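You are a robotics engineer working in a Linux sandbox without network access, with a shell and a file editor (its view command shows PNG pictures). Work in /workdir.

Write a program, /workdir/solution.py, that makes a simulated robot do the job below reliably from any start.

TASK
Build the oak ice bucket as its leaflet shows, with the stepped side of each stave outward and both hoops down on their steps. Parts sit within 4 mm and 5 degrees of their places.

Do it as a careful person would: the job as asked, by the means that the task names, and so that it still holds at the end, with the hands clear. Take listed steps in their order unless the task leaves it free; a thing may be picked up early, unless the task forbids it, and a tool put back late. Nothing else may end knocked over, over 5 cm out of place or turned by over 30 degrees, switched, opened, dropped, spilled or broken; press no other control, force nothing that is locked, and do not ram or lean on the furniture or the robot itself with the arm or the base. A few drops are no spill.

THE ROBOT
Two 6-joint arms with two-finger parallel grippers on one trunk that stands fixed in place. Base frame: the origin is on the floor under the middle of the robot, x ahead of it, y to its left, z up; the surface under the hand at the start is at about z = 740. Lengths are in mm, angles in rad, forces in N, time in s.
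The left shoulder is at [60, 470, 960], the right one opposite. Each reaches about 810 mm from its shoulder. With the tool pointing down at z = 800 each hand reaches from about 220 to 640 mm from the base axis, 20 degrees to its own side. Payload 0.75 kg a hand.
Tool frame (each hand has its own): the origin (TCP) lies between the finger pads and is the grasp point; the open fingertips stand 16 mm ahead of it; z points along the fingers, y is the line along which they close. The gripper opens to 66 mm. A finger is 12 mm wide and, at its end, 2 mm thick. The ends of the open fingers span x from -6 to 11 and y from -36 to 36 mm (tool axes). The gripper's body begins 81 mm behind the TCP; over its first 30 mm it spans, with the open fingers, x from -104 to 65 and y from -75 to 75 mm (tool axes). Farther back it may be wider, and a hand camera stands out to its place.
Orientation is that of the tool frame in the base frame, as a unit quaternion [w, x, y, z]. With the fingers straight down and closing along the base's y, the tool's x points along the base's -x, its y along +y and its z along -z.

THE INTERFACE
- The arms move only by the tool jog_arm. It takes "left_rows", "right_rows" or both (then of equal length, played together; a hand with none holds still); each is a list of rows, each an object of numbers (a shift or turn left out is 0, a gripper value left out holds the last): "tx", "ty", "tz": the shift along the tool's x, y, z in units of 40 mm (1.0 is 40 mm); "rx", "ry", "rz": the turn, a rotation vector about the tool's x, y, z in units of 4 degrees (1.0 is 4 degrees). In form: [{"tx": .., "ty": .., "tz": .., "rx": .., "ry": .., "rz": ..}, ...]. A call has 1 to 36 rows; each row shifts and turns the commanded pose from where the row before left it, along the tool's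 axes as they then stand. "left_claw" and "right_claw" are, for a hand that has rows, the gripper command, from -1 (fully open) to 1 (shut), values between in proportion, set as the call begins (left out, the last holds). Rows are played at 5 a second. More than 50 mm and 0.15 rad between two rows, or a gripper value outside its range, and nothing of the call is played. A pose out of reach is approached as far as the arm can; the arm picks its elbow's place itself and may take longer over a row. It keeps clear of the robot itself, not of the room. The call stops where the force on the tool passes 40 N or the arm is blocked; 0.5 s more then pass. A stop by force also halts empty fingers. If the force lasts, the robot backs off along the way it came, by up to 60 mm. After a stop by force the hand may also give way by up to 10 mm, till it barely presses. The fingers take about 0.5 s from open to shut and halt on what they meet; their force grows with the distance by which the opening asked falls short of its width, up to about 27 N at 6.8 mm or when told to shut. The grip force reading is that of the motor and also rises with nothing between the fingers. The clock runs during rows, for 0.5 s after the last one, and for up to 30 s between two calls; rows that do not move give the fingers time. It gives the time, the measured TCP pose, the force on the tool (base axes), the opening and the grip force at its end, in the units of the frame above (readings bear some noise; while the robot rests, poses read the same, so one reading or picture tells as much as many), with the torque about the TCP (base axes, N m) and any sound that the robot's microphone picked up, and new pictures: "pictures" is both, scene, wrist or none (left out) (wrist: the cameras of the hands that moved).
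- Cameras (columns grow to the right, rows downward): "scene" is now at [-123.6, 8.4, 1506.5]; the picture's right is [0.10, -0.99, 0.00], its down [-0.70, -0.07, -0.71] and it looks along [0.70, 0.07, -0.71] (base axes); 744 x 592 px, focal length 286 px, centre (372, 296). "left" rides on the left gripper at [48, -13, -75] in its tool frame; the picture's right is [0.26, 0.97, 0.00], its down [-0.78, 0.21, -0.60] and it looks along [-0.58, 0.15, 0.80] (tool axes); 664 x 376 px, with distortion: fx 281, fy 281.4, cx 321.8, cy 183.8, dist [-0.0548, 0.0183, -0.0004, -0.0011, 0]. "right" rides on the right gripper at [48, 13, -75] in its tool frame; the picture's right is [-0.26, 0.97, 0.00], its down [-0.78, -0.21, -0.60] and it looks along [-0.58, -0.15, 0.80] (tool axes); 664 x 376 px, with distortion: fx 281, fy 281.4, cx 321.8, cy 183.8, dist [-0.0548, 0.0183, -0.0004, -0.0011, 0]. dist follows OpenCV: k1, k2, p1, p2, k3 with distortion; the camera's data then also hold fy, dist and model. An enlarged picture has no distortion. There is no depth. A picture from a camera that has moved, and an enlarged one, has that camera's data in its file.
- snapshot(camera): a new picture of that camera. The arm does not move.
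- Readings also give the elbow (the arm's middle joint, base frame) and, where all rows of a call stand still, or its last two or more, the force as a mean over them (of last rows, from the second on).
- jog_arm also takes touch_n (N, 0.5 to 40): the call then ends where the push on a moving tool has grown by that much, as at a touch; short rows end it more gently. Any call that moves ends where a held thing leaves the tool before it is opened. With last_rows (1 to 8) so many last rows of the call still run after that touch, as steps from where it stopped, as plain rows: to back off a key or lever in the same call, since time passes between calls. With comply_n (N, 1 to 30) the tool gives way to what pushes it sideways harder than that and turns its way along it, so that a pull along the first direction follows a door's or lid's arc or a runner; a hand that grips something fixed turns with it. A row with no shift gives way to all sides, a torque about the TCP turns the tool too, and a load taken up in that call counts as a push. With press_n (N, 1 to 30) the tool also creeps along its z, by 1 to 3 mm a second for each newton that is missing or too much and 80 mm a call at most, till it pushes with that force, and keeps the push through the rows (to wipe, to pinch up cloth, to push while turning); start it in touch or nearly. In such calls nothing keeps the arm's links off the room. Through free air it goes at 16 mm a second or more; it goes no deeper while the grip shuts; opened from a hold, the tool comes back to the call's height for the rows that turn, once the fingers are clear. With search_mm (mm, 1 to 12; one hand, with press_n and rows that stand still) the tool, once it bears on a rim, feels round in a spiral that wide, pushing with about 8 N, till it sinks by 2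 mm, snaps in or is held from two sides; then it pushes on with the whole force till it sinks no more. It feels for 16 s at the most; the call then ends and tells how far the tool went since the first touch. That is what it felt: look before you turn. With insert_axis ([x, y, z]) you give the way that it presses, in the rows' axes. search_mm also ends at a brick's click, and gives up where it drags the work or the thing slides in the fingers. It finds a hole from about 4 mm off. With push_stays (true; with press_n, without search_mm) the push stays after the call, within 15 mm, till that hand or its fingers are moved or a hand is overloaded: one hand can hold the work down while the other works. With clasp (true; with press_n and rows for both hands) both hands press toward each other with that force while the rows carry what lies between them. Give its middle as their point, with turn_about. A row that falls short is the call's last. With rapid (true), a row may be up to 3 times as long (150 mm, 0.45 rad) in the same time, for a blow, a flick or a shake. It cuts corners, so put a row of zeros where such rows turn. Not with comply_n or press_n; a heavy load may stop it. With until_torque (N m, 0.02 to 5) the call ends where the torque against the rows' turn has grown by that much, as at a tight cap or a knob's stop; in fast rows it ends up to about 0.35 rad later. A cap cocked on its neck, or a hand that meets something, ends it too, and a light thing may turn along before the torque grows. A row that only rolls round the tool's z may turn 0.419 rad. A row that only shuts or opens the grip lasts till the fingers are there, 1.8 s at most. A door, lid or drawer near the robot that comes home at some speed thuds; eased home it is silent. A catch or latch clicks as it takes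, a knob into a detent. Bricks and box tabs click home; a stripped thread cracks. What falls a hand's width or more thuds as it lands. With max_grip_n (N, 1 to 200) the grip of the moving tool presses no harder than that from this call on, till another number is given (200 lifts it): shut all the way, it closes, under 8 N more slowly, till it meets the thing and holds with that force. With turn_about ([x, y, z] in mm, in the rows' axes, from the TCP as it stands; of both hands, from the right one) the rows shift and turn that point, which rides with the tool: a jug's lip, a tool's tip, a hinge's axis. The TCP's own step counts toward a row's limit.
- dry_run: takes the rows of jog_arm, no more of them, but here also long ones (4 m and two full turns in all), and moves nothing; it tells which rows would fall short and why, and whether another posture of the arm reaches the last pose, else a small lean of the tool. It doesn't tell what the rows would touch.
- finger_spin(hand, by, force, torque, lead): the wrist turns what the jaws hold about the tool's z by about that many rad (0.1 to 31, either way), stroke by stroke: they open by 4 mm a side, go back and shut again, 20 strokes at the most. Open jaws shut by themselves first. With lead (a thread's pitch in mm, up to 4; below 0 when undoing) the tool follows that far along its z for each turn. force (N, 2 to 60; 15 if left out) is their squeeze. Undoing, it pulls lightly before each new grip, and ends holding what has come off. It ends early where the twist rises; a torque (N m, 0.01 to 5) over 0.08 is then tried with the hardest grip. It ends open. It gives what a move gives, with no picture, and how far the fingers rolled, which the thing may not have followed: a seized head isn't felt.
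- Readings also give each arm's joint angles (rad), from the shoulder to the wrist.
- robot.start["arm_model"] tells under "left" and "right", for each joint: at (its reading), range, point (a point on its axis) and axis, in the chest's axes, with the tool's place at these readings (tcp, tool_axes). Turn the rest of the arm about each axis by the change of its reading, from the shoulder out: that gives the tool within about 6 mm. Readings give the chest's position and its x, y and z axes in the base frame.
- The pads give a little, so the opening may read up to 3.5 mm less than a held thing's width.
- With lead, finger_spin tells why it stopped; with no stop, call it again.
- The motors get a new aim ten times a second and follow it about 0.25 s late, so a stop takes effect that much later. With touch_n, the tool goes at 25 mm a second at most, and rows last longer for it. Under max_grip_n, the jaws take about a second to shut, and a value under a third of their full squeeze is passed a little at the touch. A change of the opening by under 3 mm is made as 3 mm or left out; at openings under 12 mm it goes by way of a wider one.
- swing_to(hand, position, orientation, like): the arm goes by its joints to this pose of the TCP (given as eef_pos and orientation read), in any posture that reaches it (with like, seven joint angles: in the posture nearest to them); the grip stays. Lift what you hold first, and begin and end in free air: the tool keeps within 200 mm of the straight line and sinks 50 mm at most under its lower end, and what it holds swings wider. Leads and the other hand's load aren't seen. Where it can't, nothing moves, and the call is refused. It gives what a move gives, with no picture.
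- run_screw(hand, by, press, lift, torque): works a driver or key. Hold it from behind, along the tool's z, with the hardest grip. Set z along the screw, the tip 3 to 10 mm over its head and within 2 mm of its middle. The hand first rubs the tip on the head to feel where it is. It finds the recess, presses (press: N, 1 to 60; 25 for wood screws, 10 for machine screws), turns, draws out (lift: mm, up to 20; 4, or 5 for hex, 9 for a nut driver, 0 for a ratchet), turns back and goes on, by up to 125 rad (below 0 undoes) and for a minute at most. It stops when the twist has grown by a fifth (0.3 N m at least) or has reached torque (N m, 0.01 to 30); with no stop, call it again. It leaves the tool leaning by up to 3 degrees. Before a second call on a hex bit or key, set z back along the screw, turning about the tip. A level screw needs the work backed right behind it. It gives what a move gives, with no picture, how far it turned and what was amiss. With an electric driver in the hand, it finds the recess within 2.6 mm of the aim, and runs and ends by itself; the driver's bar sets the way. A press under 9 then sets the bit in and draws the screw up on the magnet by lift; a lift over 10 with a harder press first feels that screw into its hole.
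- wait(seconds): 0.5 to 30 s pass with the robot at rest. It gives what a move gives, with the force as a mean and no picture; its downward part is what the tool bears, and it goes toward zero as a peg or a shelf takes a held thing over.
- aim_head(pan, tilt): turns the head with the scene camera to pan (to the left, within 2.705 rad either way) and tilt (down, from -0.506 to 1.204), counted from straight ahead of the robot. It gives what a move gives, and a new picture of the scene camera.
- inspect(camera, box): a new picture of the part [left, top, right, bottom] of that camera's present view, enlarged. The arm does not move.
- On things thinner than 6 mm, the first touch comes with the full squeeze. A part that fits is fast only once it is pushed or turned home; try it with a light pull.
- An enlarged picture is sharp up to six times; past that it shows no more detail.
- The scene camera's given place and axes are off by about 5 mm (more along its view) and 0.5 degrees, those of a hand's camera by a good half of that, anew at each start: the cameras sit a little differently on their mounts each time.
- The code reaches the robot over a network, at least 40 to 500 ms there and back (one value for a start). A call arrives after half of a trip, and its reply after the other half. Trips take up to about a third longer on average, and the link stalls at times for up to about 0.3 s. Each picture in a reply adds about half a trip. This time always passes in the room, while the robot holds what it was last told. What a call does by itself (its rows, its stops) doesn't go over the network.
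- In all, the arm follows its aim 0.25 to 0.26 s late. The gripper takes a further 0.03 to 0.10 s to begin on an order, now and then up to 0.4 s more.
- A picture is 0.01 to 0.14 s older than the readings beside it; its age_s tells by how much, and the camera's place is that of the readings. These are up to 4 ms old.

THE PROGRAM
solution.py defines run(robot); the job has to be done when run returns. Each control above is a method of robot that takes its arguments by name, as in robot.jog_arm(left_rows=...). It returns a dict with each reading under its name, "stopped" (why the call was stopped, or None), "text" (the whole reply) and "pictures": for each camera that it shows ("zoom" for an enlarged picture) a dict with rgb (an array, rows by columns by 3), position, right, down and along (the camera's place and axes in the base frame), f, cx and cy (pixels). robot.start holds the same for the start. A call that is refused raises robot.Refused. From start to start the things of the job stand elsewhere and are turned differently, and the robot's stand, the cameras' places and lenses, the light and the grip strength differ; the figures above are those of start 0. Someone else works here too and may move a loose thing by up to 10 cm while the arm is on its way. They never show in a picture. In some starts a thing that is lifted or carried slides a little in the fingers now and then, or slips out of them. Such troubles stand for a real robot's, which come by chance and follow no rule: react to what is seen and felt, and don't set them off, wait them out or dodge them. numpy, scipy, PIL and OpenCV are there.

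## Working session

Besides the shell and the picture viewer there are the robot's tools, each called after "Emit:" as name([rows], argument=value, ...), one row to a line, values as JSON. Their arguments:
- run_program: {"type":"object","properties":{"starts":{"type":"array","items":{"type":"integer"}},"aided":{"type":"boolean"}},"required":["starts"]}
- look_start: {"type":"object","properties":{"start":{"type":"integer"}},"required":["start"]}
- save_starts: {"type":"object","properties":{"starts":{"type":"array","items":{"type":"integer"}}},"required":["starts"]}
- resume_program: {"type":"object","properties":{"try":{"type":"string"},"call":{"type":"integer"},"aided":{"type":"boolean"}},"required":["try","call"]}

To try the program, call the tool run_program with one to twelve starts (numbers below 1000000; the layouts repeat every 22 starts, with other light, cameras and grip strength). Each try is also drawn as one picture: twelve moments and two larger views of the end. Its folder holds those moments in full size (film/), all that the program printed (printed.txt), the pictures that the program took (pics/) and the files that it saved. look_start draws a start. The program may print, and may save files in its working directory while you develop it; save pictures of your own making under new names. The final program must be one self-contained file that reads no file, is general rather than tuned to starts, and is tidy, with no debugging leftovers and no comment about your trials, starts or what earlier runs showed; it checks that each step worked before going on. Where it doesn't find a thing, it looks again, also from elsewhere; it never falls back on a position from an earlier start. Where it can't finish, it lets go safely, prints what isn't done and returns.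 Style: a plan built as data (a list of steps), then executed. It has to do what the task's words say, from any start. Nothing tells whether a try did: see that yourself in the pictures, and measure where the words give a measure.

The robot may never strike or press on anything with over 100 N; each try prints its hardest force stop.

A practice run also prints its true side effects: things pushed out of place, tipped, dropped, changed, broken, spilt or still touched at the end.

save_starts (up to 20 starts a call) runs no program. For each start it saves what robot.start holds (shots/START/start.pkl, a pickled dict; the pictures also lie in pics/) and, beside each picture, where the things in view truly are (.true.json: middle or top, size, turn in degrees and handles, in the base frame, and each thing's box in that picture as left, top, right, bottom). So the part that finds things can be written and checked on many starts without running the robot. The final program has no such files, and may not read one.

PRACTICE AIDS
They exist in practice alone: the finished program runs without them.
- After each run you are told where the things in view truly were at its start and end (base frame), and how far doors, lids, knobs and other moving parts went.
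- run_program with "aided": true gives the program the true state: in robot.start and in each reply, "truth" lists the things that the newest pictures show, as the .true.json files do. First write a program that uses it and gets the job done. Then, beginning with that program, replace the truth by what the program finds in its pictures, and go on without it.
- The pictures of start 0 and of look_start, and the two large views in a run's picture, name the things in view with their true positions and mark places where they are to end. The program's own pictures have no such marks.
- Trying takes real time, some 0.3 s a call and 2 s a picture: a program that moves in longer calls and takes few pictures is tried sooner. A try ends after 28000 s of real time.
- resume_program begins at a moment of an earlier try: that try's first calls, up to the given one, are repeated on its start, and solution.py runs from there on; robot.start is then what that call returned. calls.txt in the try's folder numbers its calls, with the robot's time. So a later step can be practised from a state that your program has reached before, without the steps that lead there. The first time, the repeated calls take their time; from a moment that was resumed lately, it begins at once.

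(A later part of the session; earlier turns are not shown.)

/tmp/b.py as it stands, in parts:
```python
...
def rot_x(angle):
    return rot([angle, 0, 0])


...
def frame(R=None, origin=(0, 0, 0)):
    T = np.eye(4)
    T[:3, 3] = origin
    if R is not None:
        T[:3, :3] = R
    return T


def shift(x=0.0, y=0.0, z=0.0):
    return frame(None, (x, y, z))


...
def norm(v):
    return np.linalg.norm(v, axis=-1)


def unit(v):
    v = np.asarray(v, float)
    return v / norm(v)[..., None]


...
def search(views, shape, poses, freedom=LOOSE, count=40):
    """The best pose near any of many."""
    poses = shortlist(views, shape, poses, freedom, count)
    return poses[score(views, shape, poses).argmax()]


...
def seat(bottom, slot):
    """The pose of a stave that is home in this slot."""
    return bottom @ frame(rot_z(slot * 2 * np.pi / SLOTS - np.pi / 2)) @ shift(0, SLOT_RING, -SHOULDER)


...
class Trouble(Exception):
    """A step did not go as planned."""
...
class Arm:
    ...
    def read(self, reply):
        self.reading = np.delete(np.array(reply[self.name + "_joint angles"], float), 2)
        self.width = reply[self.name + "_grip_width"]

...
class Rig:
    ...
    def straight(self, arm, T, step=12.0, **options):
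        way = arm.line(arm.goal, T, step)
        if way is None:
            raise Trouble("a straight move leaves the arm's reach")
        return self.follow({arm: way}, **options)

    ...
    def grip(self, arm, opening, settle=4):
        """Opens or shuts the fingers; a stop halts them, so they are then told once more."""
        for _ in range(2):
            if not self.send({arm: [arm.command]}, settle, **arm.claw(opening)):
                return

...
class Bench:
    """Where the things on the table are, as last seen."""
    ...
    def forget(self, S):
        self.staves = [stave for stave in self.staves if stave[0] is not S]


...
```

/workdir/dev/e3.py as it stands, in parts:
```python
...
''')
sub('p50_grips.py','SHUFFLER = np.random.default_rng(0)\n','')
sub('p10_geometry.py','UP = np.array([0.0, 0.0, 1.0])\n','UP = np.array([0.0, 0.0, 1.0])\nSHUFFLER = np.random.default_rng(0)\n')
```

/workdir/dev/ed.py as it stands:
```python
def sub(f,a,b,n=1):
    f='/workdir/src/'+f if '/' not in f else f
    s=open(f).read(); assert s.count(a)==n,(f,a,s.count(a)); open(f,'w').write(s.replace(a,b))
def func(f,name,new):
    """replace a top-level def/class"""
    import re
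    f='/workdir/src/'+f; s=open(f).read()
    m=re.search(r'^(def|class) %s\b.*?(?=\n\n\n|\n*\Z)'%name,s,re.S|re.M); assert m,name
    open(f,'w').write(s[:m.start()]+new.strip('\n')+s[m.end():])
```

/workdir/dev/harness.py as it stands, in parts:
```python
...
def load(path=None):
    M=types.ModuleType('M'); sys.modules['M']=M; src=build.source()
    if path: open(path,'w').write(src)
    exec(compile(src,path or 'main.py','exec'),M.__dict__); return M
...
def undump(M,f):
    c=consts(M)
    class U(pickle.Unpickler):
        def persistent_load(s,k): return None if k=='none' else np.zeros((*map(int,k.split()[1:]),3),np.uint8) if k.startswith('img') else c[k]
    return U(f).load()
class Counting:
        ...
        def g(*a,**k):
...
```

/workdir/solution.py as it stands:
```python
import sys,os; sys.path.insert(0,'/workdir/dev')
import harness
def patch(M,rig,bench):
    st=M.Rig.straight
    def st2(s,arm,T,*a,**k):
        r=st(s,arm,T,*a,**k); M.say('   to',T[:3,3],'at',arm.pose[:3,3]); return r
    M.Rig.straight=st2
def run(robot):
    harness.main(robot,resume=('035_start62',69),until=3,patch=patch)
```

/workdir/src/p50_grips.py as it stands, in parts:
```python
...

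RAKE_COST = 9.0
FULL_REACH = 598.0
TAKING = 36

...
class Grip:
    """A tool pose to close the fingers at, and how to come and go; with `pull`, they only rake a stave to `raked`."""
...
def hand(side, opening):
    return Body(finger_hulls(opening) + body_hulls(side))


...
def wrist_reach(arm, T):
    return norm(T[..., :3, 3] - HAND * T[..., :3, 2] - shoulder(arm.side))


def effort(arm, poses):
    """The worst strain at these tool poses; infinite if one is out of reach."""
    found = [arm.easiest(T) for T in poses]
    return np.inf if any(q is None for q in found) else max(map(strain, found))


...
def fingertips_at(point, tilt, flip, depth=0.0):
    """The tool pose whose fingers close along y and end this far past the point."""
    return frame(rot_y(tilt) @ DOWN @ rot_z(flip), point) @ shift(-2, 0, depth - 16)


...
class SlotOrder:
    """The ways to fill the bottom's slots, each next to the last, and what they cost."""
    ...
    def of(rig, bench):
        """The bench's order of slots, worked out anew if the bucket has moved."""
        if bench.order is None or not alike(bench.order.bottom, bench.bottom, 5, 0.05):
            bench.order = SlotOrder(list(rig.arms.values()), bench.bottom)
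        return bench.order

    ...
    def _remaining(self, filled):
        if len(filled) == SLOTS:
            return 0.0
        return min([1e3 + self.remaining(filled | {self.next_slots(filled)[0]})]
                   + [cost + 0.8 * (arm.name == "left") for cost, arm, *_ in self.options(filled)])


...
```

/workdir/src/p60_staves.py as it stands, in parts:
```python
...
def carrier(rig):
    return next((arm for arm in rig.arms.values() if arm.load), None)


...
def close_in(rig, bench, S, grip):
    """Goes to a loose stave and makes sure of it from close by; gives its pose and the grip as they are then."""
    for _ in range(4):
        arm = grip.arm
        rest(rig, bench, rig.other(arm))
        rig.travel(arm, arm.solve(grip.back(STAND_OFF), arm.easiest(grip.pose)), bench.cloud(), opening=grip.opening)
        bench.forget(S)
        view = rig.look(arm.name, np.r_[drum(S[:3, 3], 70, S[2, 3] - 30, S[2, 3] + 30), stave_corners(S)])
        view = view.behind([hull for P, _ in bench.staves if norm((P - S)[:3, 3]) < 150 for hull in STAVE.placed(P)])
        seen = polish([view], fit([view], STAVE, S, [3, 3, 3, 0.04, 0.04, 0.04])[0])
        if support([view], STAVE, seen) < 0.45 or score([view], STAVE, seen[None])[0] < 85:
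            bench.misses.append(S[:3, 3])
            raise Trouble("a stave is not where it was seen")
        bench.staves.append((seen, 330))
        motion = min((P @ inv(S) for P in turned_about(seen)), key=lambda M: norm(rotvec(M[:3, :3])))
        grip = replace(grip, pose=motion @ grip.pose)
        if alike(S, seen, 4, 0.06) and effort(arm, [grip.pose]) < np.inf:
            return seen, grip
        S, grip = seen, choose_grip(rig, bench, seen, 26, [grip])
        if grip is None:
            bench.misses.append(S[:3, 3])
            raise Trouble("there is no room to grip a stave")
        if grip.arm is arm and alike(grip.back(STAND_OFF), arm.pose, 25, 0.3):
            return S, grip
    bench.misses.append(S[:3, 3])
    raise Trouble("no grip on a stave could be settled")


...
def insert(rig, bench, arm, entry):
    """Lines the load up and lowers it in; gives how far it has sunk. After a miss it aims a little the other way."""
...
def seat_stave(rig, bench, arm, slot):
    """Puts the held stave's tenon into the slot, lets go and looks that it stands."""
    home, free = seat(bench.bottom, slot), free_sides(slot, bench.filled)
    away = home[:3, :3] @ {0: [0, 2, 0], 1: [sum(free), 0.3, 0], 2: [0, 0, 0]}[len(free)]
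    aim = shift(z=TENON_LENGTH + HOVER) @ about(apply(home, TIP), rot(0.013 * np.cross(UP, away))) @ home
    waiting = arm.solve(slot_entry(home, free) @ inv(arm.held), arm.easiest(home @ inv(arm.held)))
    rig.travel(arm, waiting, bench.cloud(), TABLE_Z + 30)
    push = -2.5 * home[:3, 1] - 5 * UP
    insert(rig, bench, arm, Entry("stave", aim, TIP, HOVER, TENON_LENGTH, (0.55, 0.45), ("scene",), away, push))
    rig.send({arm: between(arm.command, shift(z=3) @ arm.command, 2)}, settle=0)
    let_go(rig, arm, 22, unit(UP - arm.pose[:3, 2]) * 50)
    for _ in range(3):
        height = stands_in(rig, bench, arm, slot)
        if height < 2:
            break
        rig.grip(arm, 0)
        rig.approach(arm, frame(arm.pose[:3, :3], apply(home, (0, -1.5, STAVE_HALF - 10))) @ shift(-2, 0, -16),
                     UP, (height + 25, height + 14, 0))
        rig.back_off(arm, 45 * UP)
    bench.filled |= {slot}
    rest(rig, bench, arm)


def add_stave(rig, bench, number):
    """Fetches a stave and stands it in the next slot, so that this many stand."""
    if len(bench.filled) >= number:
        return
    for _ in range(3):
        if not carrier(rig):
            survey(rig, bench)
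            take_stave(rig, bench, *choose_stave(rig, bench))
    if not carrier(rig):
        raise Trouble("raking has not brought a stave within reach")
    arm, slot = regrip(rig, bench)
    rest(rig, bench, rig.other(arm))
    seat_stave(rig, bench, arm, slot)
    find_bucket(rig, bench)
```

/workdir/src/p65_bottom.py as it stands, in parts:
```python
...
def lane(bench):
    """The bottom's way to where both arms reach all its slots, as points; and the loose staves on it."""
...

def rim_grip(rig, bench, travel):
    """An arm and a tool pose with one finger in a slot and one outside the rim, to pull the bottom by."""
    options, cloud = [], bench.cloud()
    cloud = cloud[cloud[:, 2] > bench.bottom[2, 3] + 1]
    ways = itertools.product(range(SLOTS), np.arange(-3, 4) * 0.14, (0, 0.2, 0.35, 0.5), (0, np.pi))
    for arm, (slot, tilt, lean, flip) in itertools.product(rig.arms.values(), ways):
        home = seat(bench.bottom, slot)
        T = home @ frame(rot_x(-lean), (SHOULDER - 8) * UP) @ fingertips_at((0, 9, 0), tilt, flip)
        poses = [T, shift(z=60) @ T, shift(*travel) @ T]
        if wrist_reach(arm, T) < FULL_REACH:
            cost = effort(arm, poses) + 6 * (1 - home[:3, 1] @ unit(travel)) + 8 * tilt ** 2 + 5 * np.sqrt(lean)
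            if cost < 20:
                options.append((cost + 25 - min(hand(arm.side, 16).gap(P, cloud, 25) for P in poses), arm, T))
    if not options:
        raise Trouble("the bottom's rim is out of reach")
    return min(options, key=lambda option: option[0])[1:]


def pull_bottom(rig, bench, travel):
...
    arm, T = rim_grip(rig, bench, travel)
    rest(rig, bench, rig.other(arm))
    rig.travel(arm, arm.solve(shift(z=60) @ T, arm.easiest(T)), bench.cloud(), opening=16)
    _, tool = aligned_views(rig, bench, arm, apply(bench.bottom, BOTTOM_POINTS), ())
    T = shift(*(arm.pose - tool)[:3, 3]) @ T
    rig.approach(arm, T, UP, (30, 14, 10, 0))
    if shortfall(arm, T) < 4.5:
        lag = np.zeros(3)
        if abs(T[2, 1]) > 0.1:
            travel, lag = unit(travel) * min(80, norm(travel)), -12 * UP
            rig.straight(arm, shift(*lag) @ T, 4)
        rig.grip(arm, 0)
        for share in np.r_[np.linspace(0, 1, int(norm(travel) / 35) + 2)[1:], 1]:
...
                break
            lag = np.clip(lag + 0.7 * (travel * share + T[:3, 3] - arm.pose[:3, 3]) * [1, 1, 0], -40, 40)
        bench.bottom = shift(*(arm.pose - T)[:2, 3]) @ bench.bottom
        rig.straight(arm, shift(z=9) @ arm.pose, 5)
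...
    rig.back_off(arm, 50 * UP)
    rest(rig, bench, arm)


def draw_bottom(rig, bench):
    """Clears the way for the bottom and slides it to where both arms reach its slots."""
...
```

```bash
cd /workdir; python - <<'E'
import sys,re; sys.path.insert(0,'dev')
from ed import *
func('p65_bottom.py','rim_grip','''
def rim_grip(rig, bench, travel):
    """The best grip with one finger in a free slot and one outside the rim, to pull the bottom by."""
    options, cloud = [], bench.cloud()
    cloud = cloud[cloud[:, 2] > bench.bottom[2, 3] + 1]
    ways = itertools.product(set(range(SLOTS)) - bench.filled, np.arange(-3, 4) * 0.14, (0, 0.2, 0.35, 0.5), (0, np.pi))
    for arm, (slot, tilt, lean, flip) in itertools.product(rig.arms.values(), ways):
        home, opening = seat(bench.bottom, slot), round(16 + 14 * lean)
        T = home @ frame(rot_x(-lean), (SHOULDER - 8) * UP) @ fingertips_at((0, 1 + opening / 2, 0), tilt, flip)
        poses = [T, shift(z=60) @ T, shift(*travel) @ T]
        if wrist_reach(arm, T) < FULL_REACH:
            cost = effort(arm, poses) + 6 * (1 - home[:3, 1] @ unit(travel)) + 8 * tilt ** 2 + 5 * np.sqrt(lean)
            if cost < 20 and (room := min(hand(arm.side, opening).gap(P, cloud, 25) for P in poses)) > 0:
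                options.append(Grip(cost + 25 - room, arm, T, opening))
    if not options:
        raise Trouble("the bottom's rim is out of reach")
    return min(options, key=lambda grip: grip.cost)
''')
sub('p65_bottom.py','''    arm, T = rim_grip(rig, bench, travel)
''','''    grip = rim_grip(rig, bench, travel)
    arm, T = grip.arm, grip.pose
''')
sub('p65_bottom.py','bench.cloud(), opening=16)','bench.cloud(), opening=grip.opening)')
sub('p65_bottom.py','''            if not 3 < arm.width < 15 or rig.straight(arm, shift(*travel * share + lag) @ T, 6, settle=1):
''','''            holding = 3 < arm.width < grip.opening - 3
            if not holding or rig.straight(arm, shift(*travel * share + lag) @ T, 6, settle=1):
''')
sub('p50_grips.py','RAKE_COST = 9.0\n','RAKE_COST = 9.0\nBEYOND_REACH = 1000.0\n')
sub('p50_grips.py','min([1e3 + self','min([BEYOND_REACH + self')
s=open('src/p60_staves.py').read(); a=s.index('def add_stave'); body=s[a:]; open('src/p60_staves.py','w').write(s[:a].rstrip('\n')+'\n')
body=body.replace('''        return
    for _ in range(3):''','''        return
    if not carrier(rig) and SlotOrder.of(rig, bench).remaining(bench.filled) >= BEYOND_REACH:
        draw_bottom(rig, bench)
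    for _ in range(3):''')
open('src/p60_staves.py','a').write('\n\n'+body)
E
python dev/build.py; python dev/lint.py; cp solution.py dev/built_038.py; sed -n '/^def pull_bottom/,/^def draw/p;/^def pick_rake/,/^def free_sides/p' solution.py
cat > dev/t_rim.py <<'E'
import sys,glob; sys.path.insert(0,'/workdir/dev')
import harness as H,numpy as np,re
M=H.load()
for d in sorted(glob.glob('/workdir/runs/0[123][9032]_start*')):
    try: m=re.search(r'^ *(\d+) .*===== bringing',open(d+'/trace.txt').read(),re.M); rig,bench,_=H.undump(M,open(d+'/ck/%s.pkl'%m[1],'rb'))
    except Exception as e: continue
    for k,v in vars(M.Bench()).items(): bench.__dict__.setdefault(k,v)
    way,bl=M.lane(bench); t=np.r_[way[-1]-way[0],0]
    for S in bl: bench.forget(S)
    if M.norm(t)>1:
        try: g=M.rim_grip(rig,bench,t); print('%s:%.0f/%d'%(d.split('start')[1],g.cost,g.opening),end=' ')
        except M.Trouble: print(d,'NONE')
E
python dev/t_rim.py
```

```text
unused ['run']
unused attrs set()
undefined set()
twice []
2857 lines
def pick_rake(arms, S, cloud, shunned=(), limit=np.inf):
    """The cheapest way to rake a lying stave along, across or round by one end till it can be gripped, or None."""
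    cloud, best = near(cloud, S[:3, 3], 450), None
    both = np.r_[cloud, np.float32(apply(S, STAVE_POINTS))]
    along = unit(S[:3, 2] * [1, 1, 0])
    across = np.cross(UP, along)
    rakes = [(along, 10, (0,)), (across, 40, (0, 12, -12)), (across, 10, (36,)), (across, 10, (-36,))]
    for (way, opening, offsets), sense in itertools.product(rakes, (1, -1)):
        way, ends = sense * way, []
        starts = [(arm, cost, T) for arm in arms for cost, T in rake_poses(arm, S, way, opening, offsets)]
        for distance in range(10, 51 if offsets[0] else 181, 10) if starts else ():
            there = pushed(S, way, distance, offsets[0])
            if STAVE_BODY.gap(shift(z=2) @ there, cloud, 1) < -2.5 or there[0, 3] < 300:
                break
            if distance >= 20 if offsets[0] else distance % 30 == 0:
                ends += [(grip.cost + distance / 60, distance) for arm in arms
                         if (grip := pick_grip(arm, there, cloud, limit=8))]
        if not ends:
            continue
        gripping, distance = min(ends)
        pull, there = way * (distance + 10), pushed(S, way, distance, offsets[0])
        for arm, cost, T in starts:
            body = hand(arm.side, opening)
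            cost += RAKE_COST + gripping / 2 + max(0, pull[0]) / 15
            if cost >= limit or (height := hover_height(body, T, S)) == np.inf:
                continue
            start, end = shift(z=height) @ T, shift(*pull) @ T
            cost += height / 8 + 2 * sum(alike(start, P, 15, 0.3) for P in shunned)
            cost += effort(arm, [start @ shift(z=-60), start, shift(*6 * way) @ T, end])
            if (cost < limit and min(body.gap(start @ shift(z=-back), both, 3) for back in (0, 12, 30, 60)) > 1
                    and min(body.gap(P, cloud, 3) for P in [T] + between(T, end, 20)) > 0.5):
                best, limit = Grip(cost, arm, start, opening, pull=pull - height * UP, raked=there), cost
    return best


def free_sides(slot, filled):
def pull_bottom(rig, bench, travel):
    """Slides the bottom by its rim. Leaning fingers hold less well, so they bear down and go only a short way."""
    grip = rim_grip(rig, bench, travel)
    arm, T = grip.arm, grip.pose
    rest(rig, bench, rig.other(arm))
    rig.travel(arm, arm.solve(shift(z=60) @ T, arm.easiest(T)), bench.cloud(), opening=grip.opening)
    _, tool = aligned_views(rig, bench, arm, apply(bench.bottom, BOTTOM_POINTS), ())
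    T = shift(*(arm.pose - tool)[:3, 3]) @ T
    rig.approach(arm, T, UP, (30, 14, 10, 0))
    if shortfall(arm, T) < 4.5:
        lag = np.zeros(3)
        if abs(T[2, 1]) > 0.1:
            travel, lag = unit(travel) * min(80, norm(travel)), -12 * UP
            rig.straight(arm, shift(*lag) @ T, 4)
        rig.grip(arm, 0)
        for share in np.r_[np.linspace(0, 1, int(norm(travel) / 35) + 2)[1:], 1]:
            holding = 3 < arm.width < grip.opening - 3
            if not holding or rig.straight(arm, shift(*travel * share + lag) @ T, 6, settle=1):
                break
            lag = np.clip(lag + 0.7 * (travel * share + T[:3, 3] - arm.pose[:3, 3]) * [1, 1, 0], -40, 40)
        bench.bottom = shift(*(arm.pose - T)[:2, 3]) @ bench.bottom
        rig.straight(arm, shift(z=9) @ arm.pose, 5)
        rig.send({arm: between(arm.command, shift(z=25) @ arm.command, 8)}, **arm.claw(arm.width + 5))
    rig.back_off(arm, 50 * UP)
    rest(rig, bench, arm)


def draw_bottom(rig, bench):
0:1/16 1:1/16 2:0/16 3:1/16 5:1/16 6:1/16 7:1/16 1:0/16 17:0/16 18:1/16 2:0/16 6:1/16 22:1/16 23:0/16 24:0/16 25:1/16 26:0/16 27:1/16 28:1/16 29:1/16 32:1/16 10:1/16 20:0/16 60:1/16 62:1/16 10:1/16 16:1/16 20:0/16 38:1/16 60:1/16 7:1/16 
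```

```bash
cd /workdir; ls; wc -l solution.py; cmp solution.py dev/built_038.py && echo same; python dev/lint.py; ls runs | tail -5
```

```text
dev
pics
runs
shots
solution.py
src
src_019
src_023
src_025
src_029
src_drag
start0
2857 solution.py
same
unused ['run']
unused attrs set()
undefined set()
twice []
2857 lines
033_start60
034_start62
035_start62
036_start62
037_start62
```

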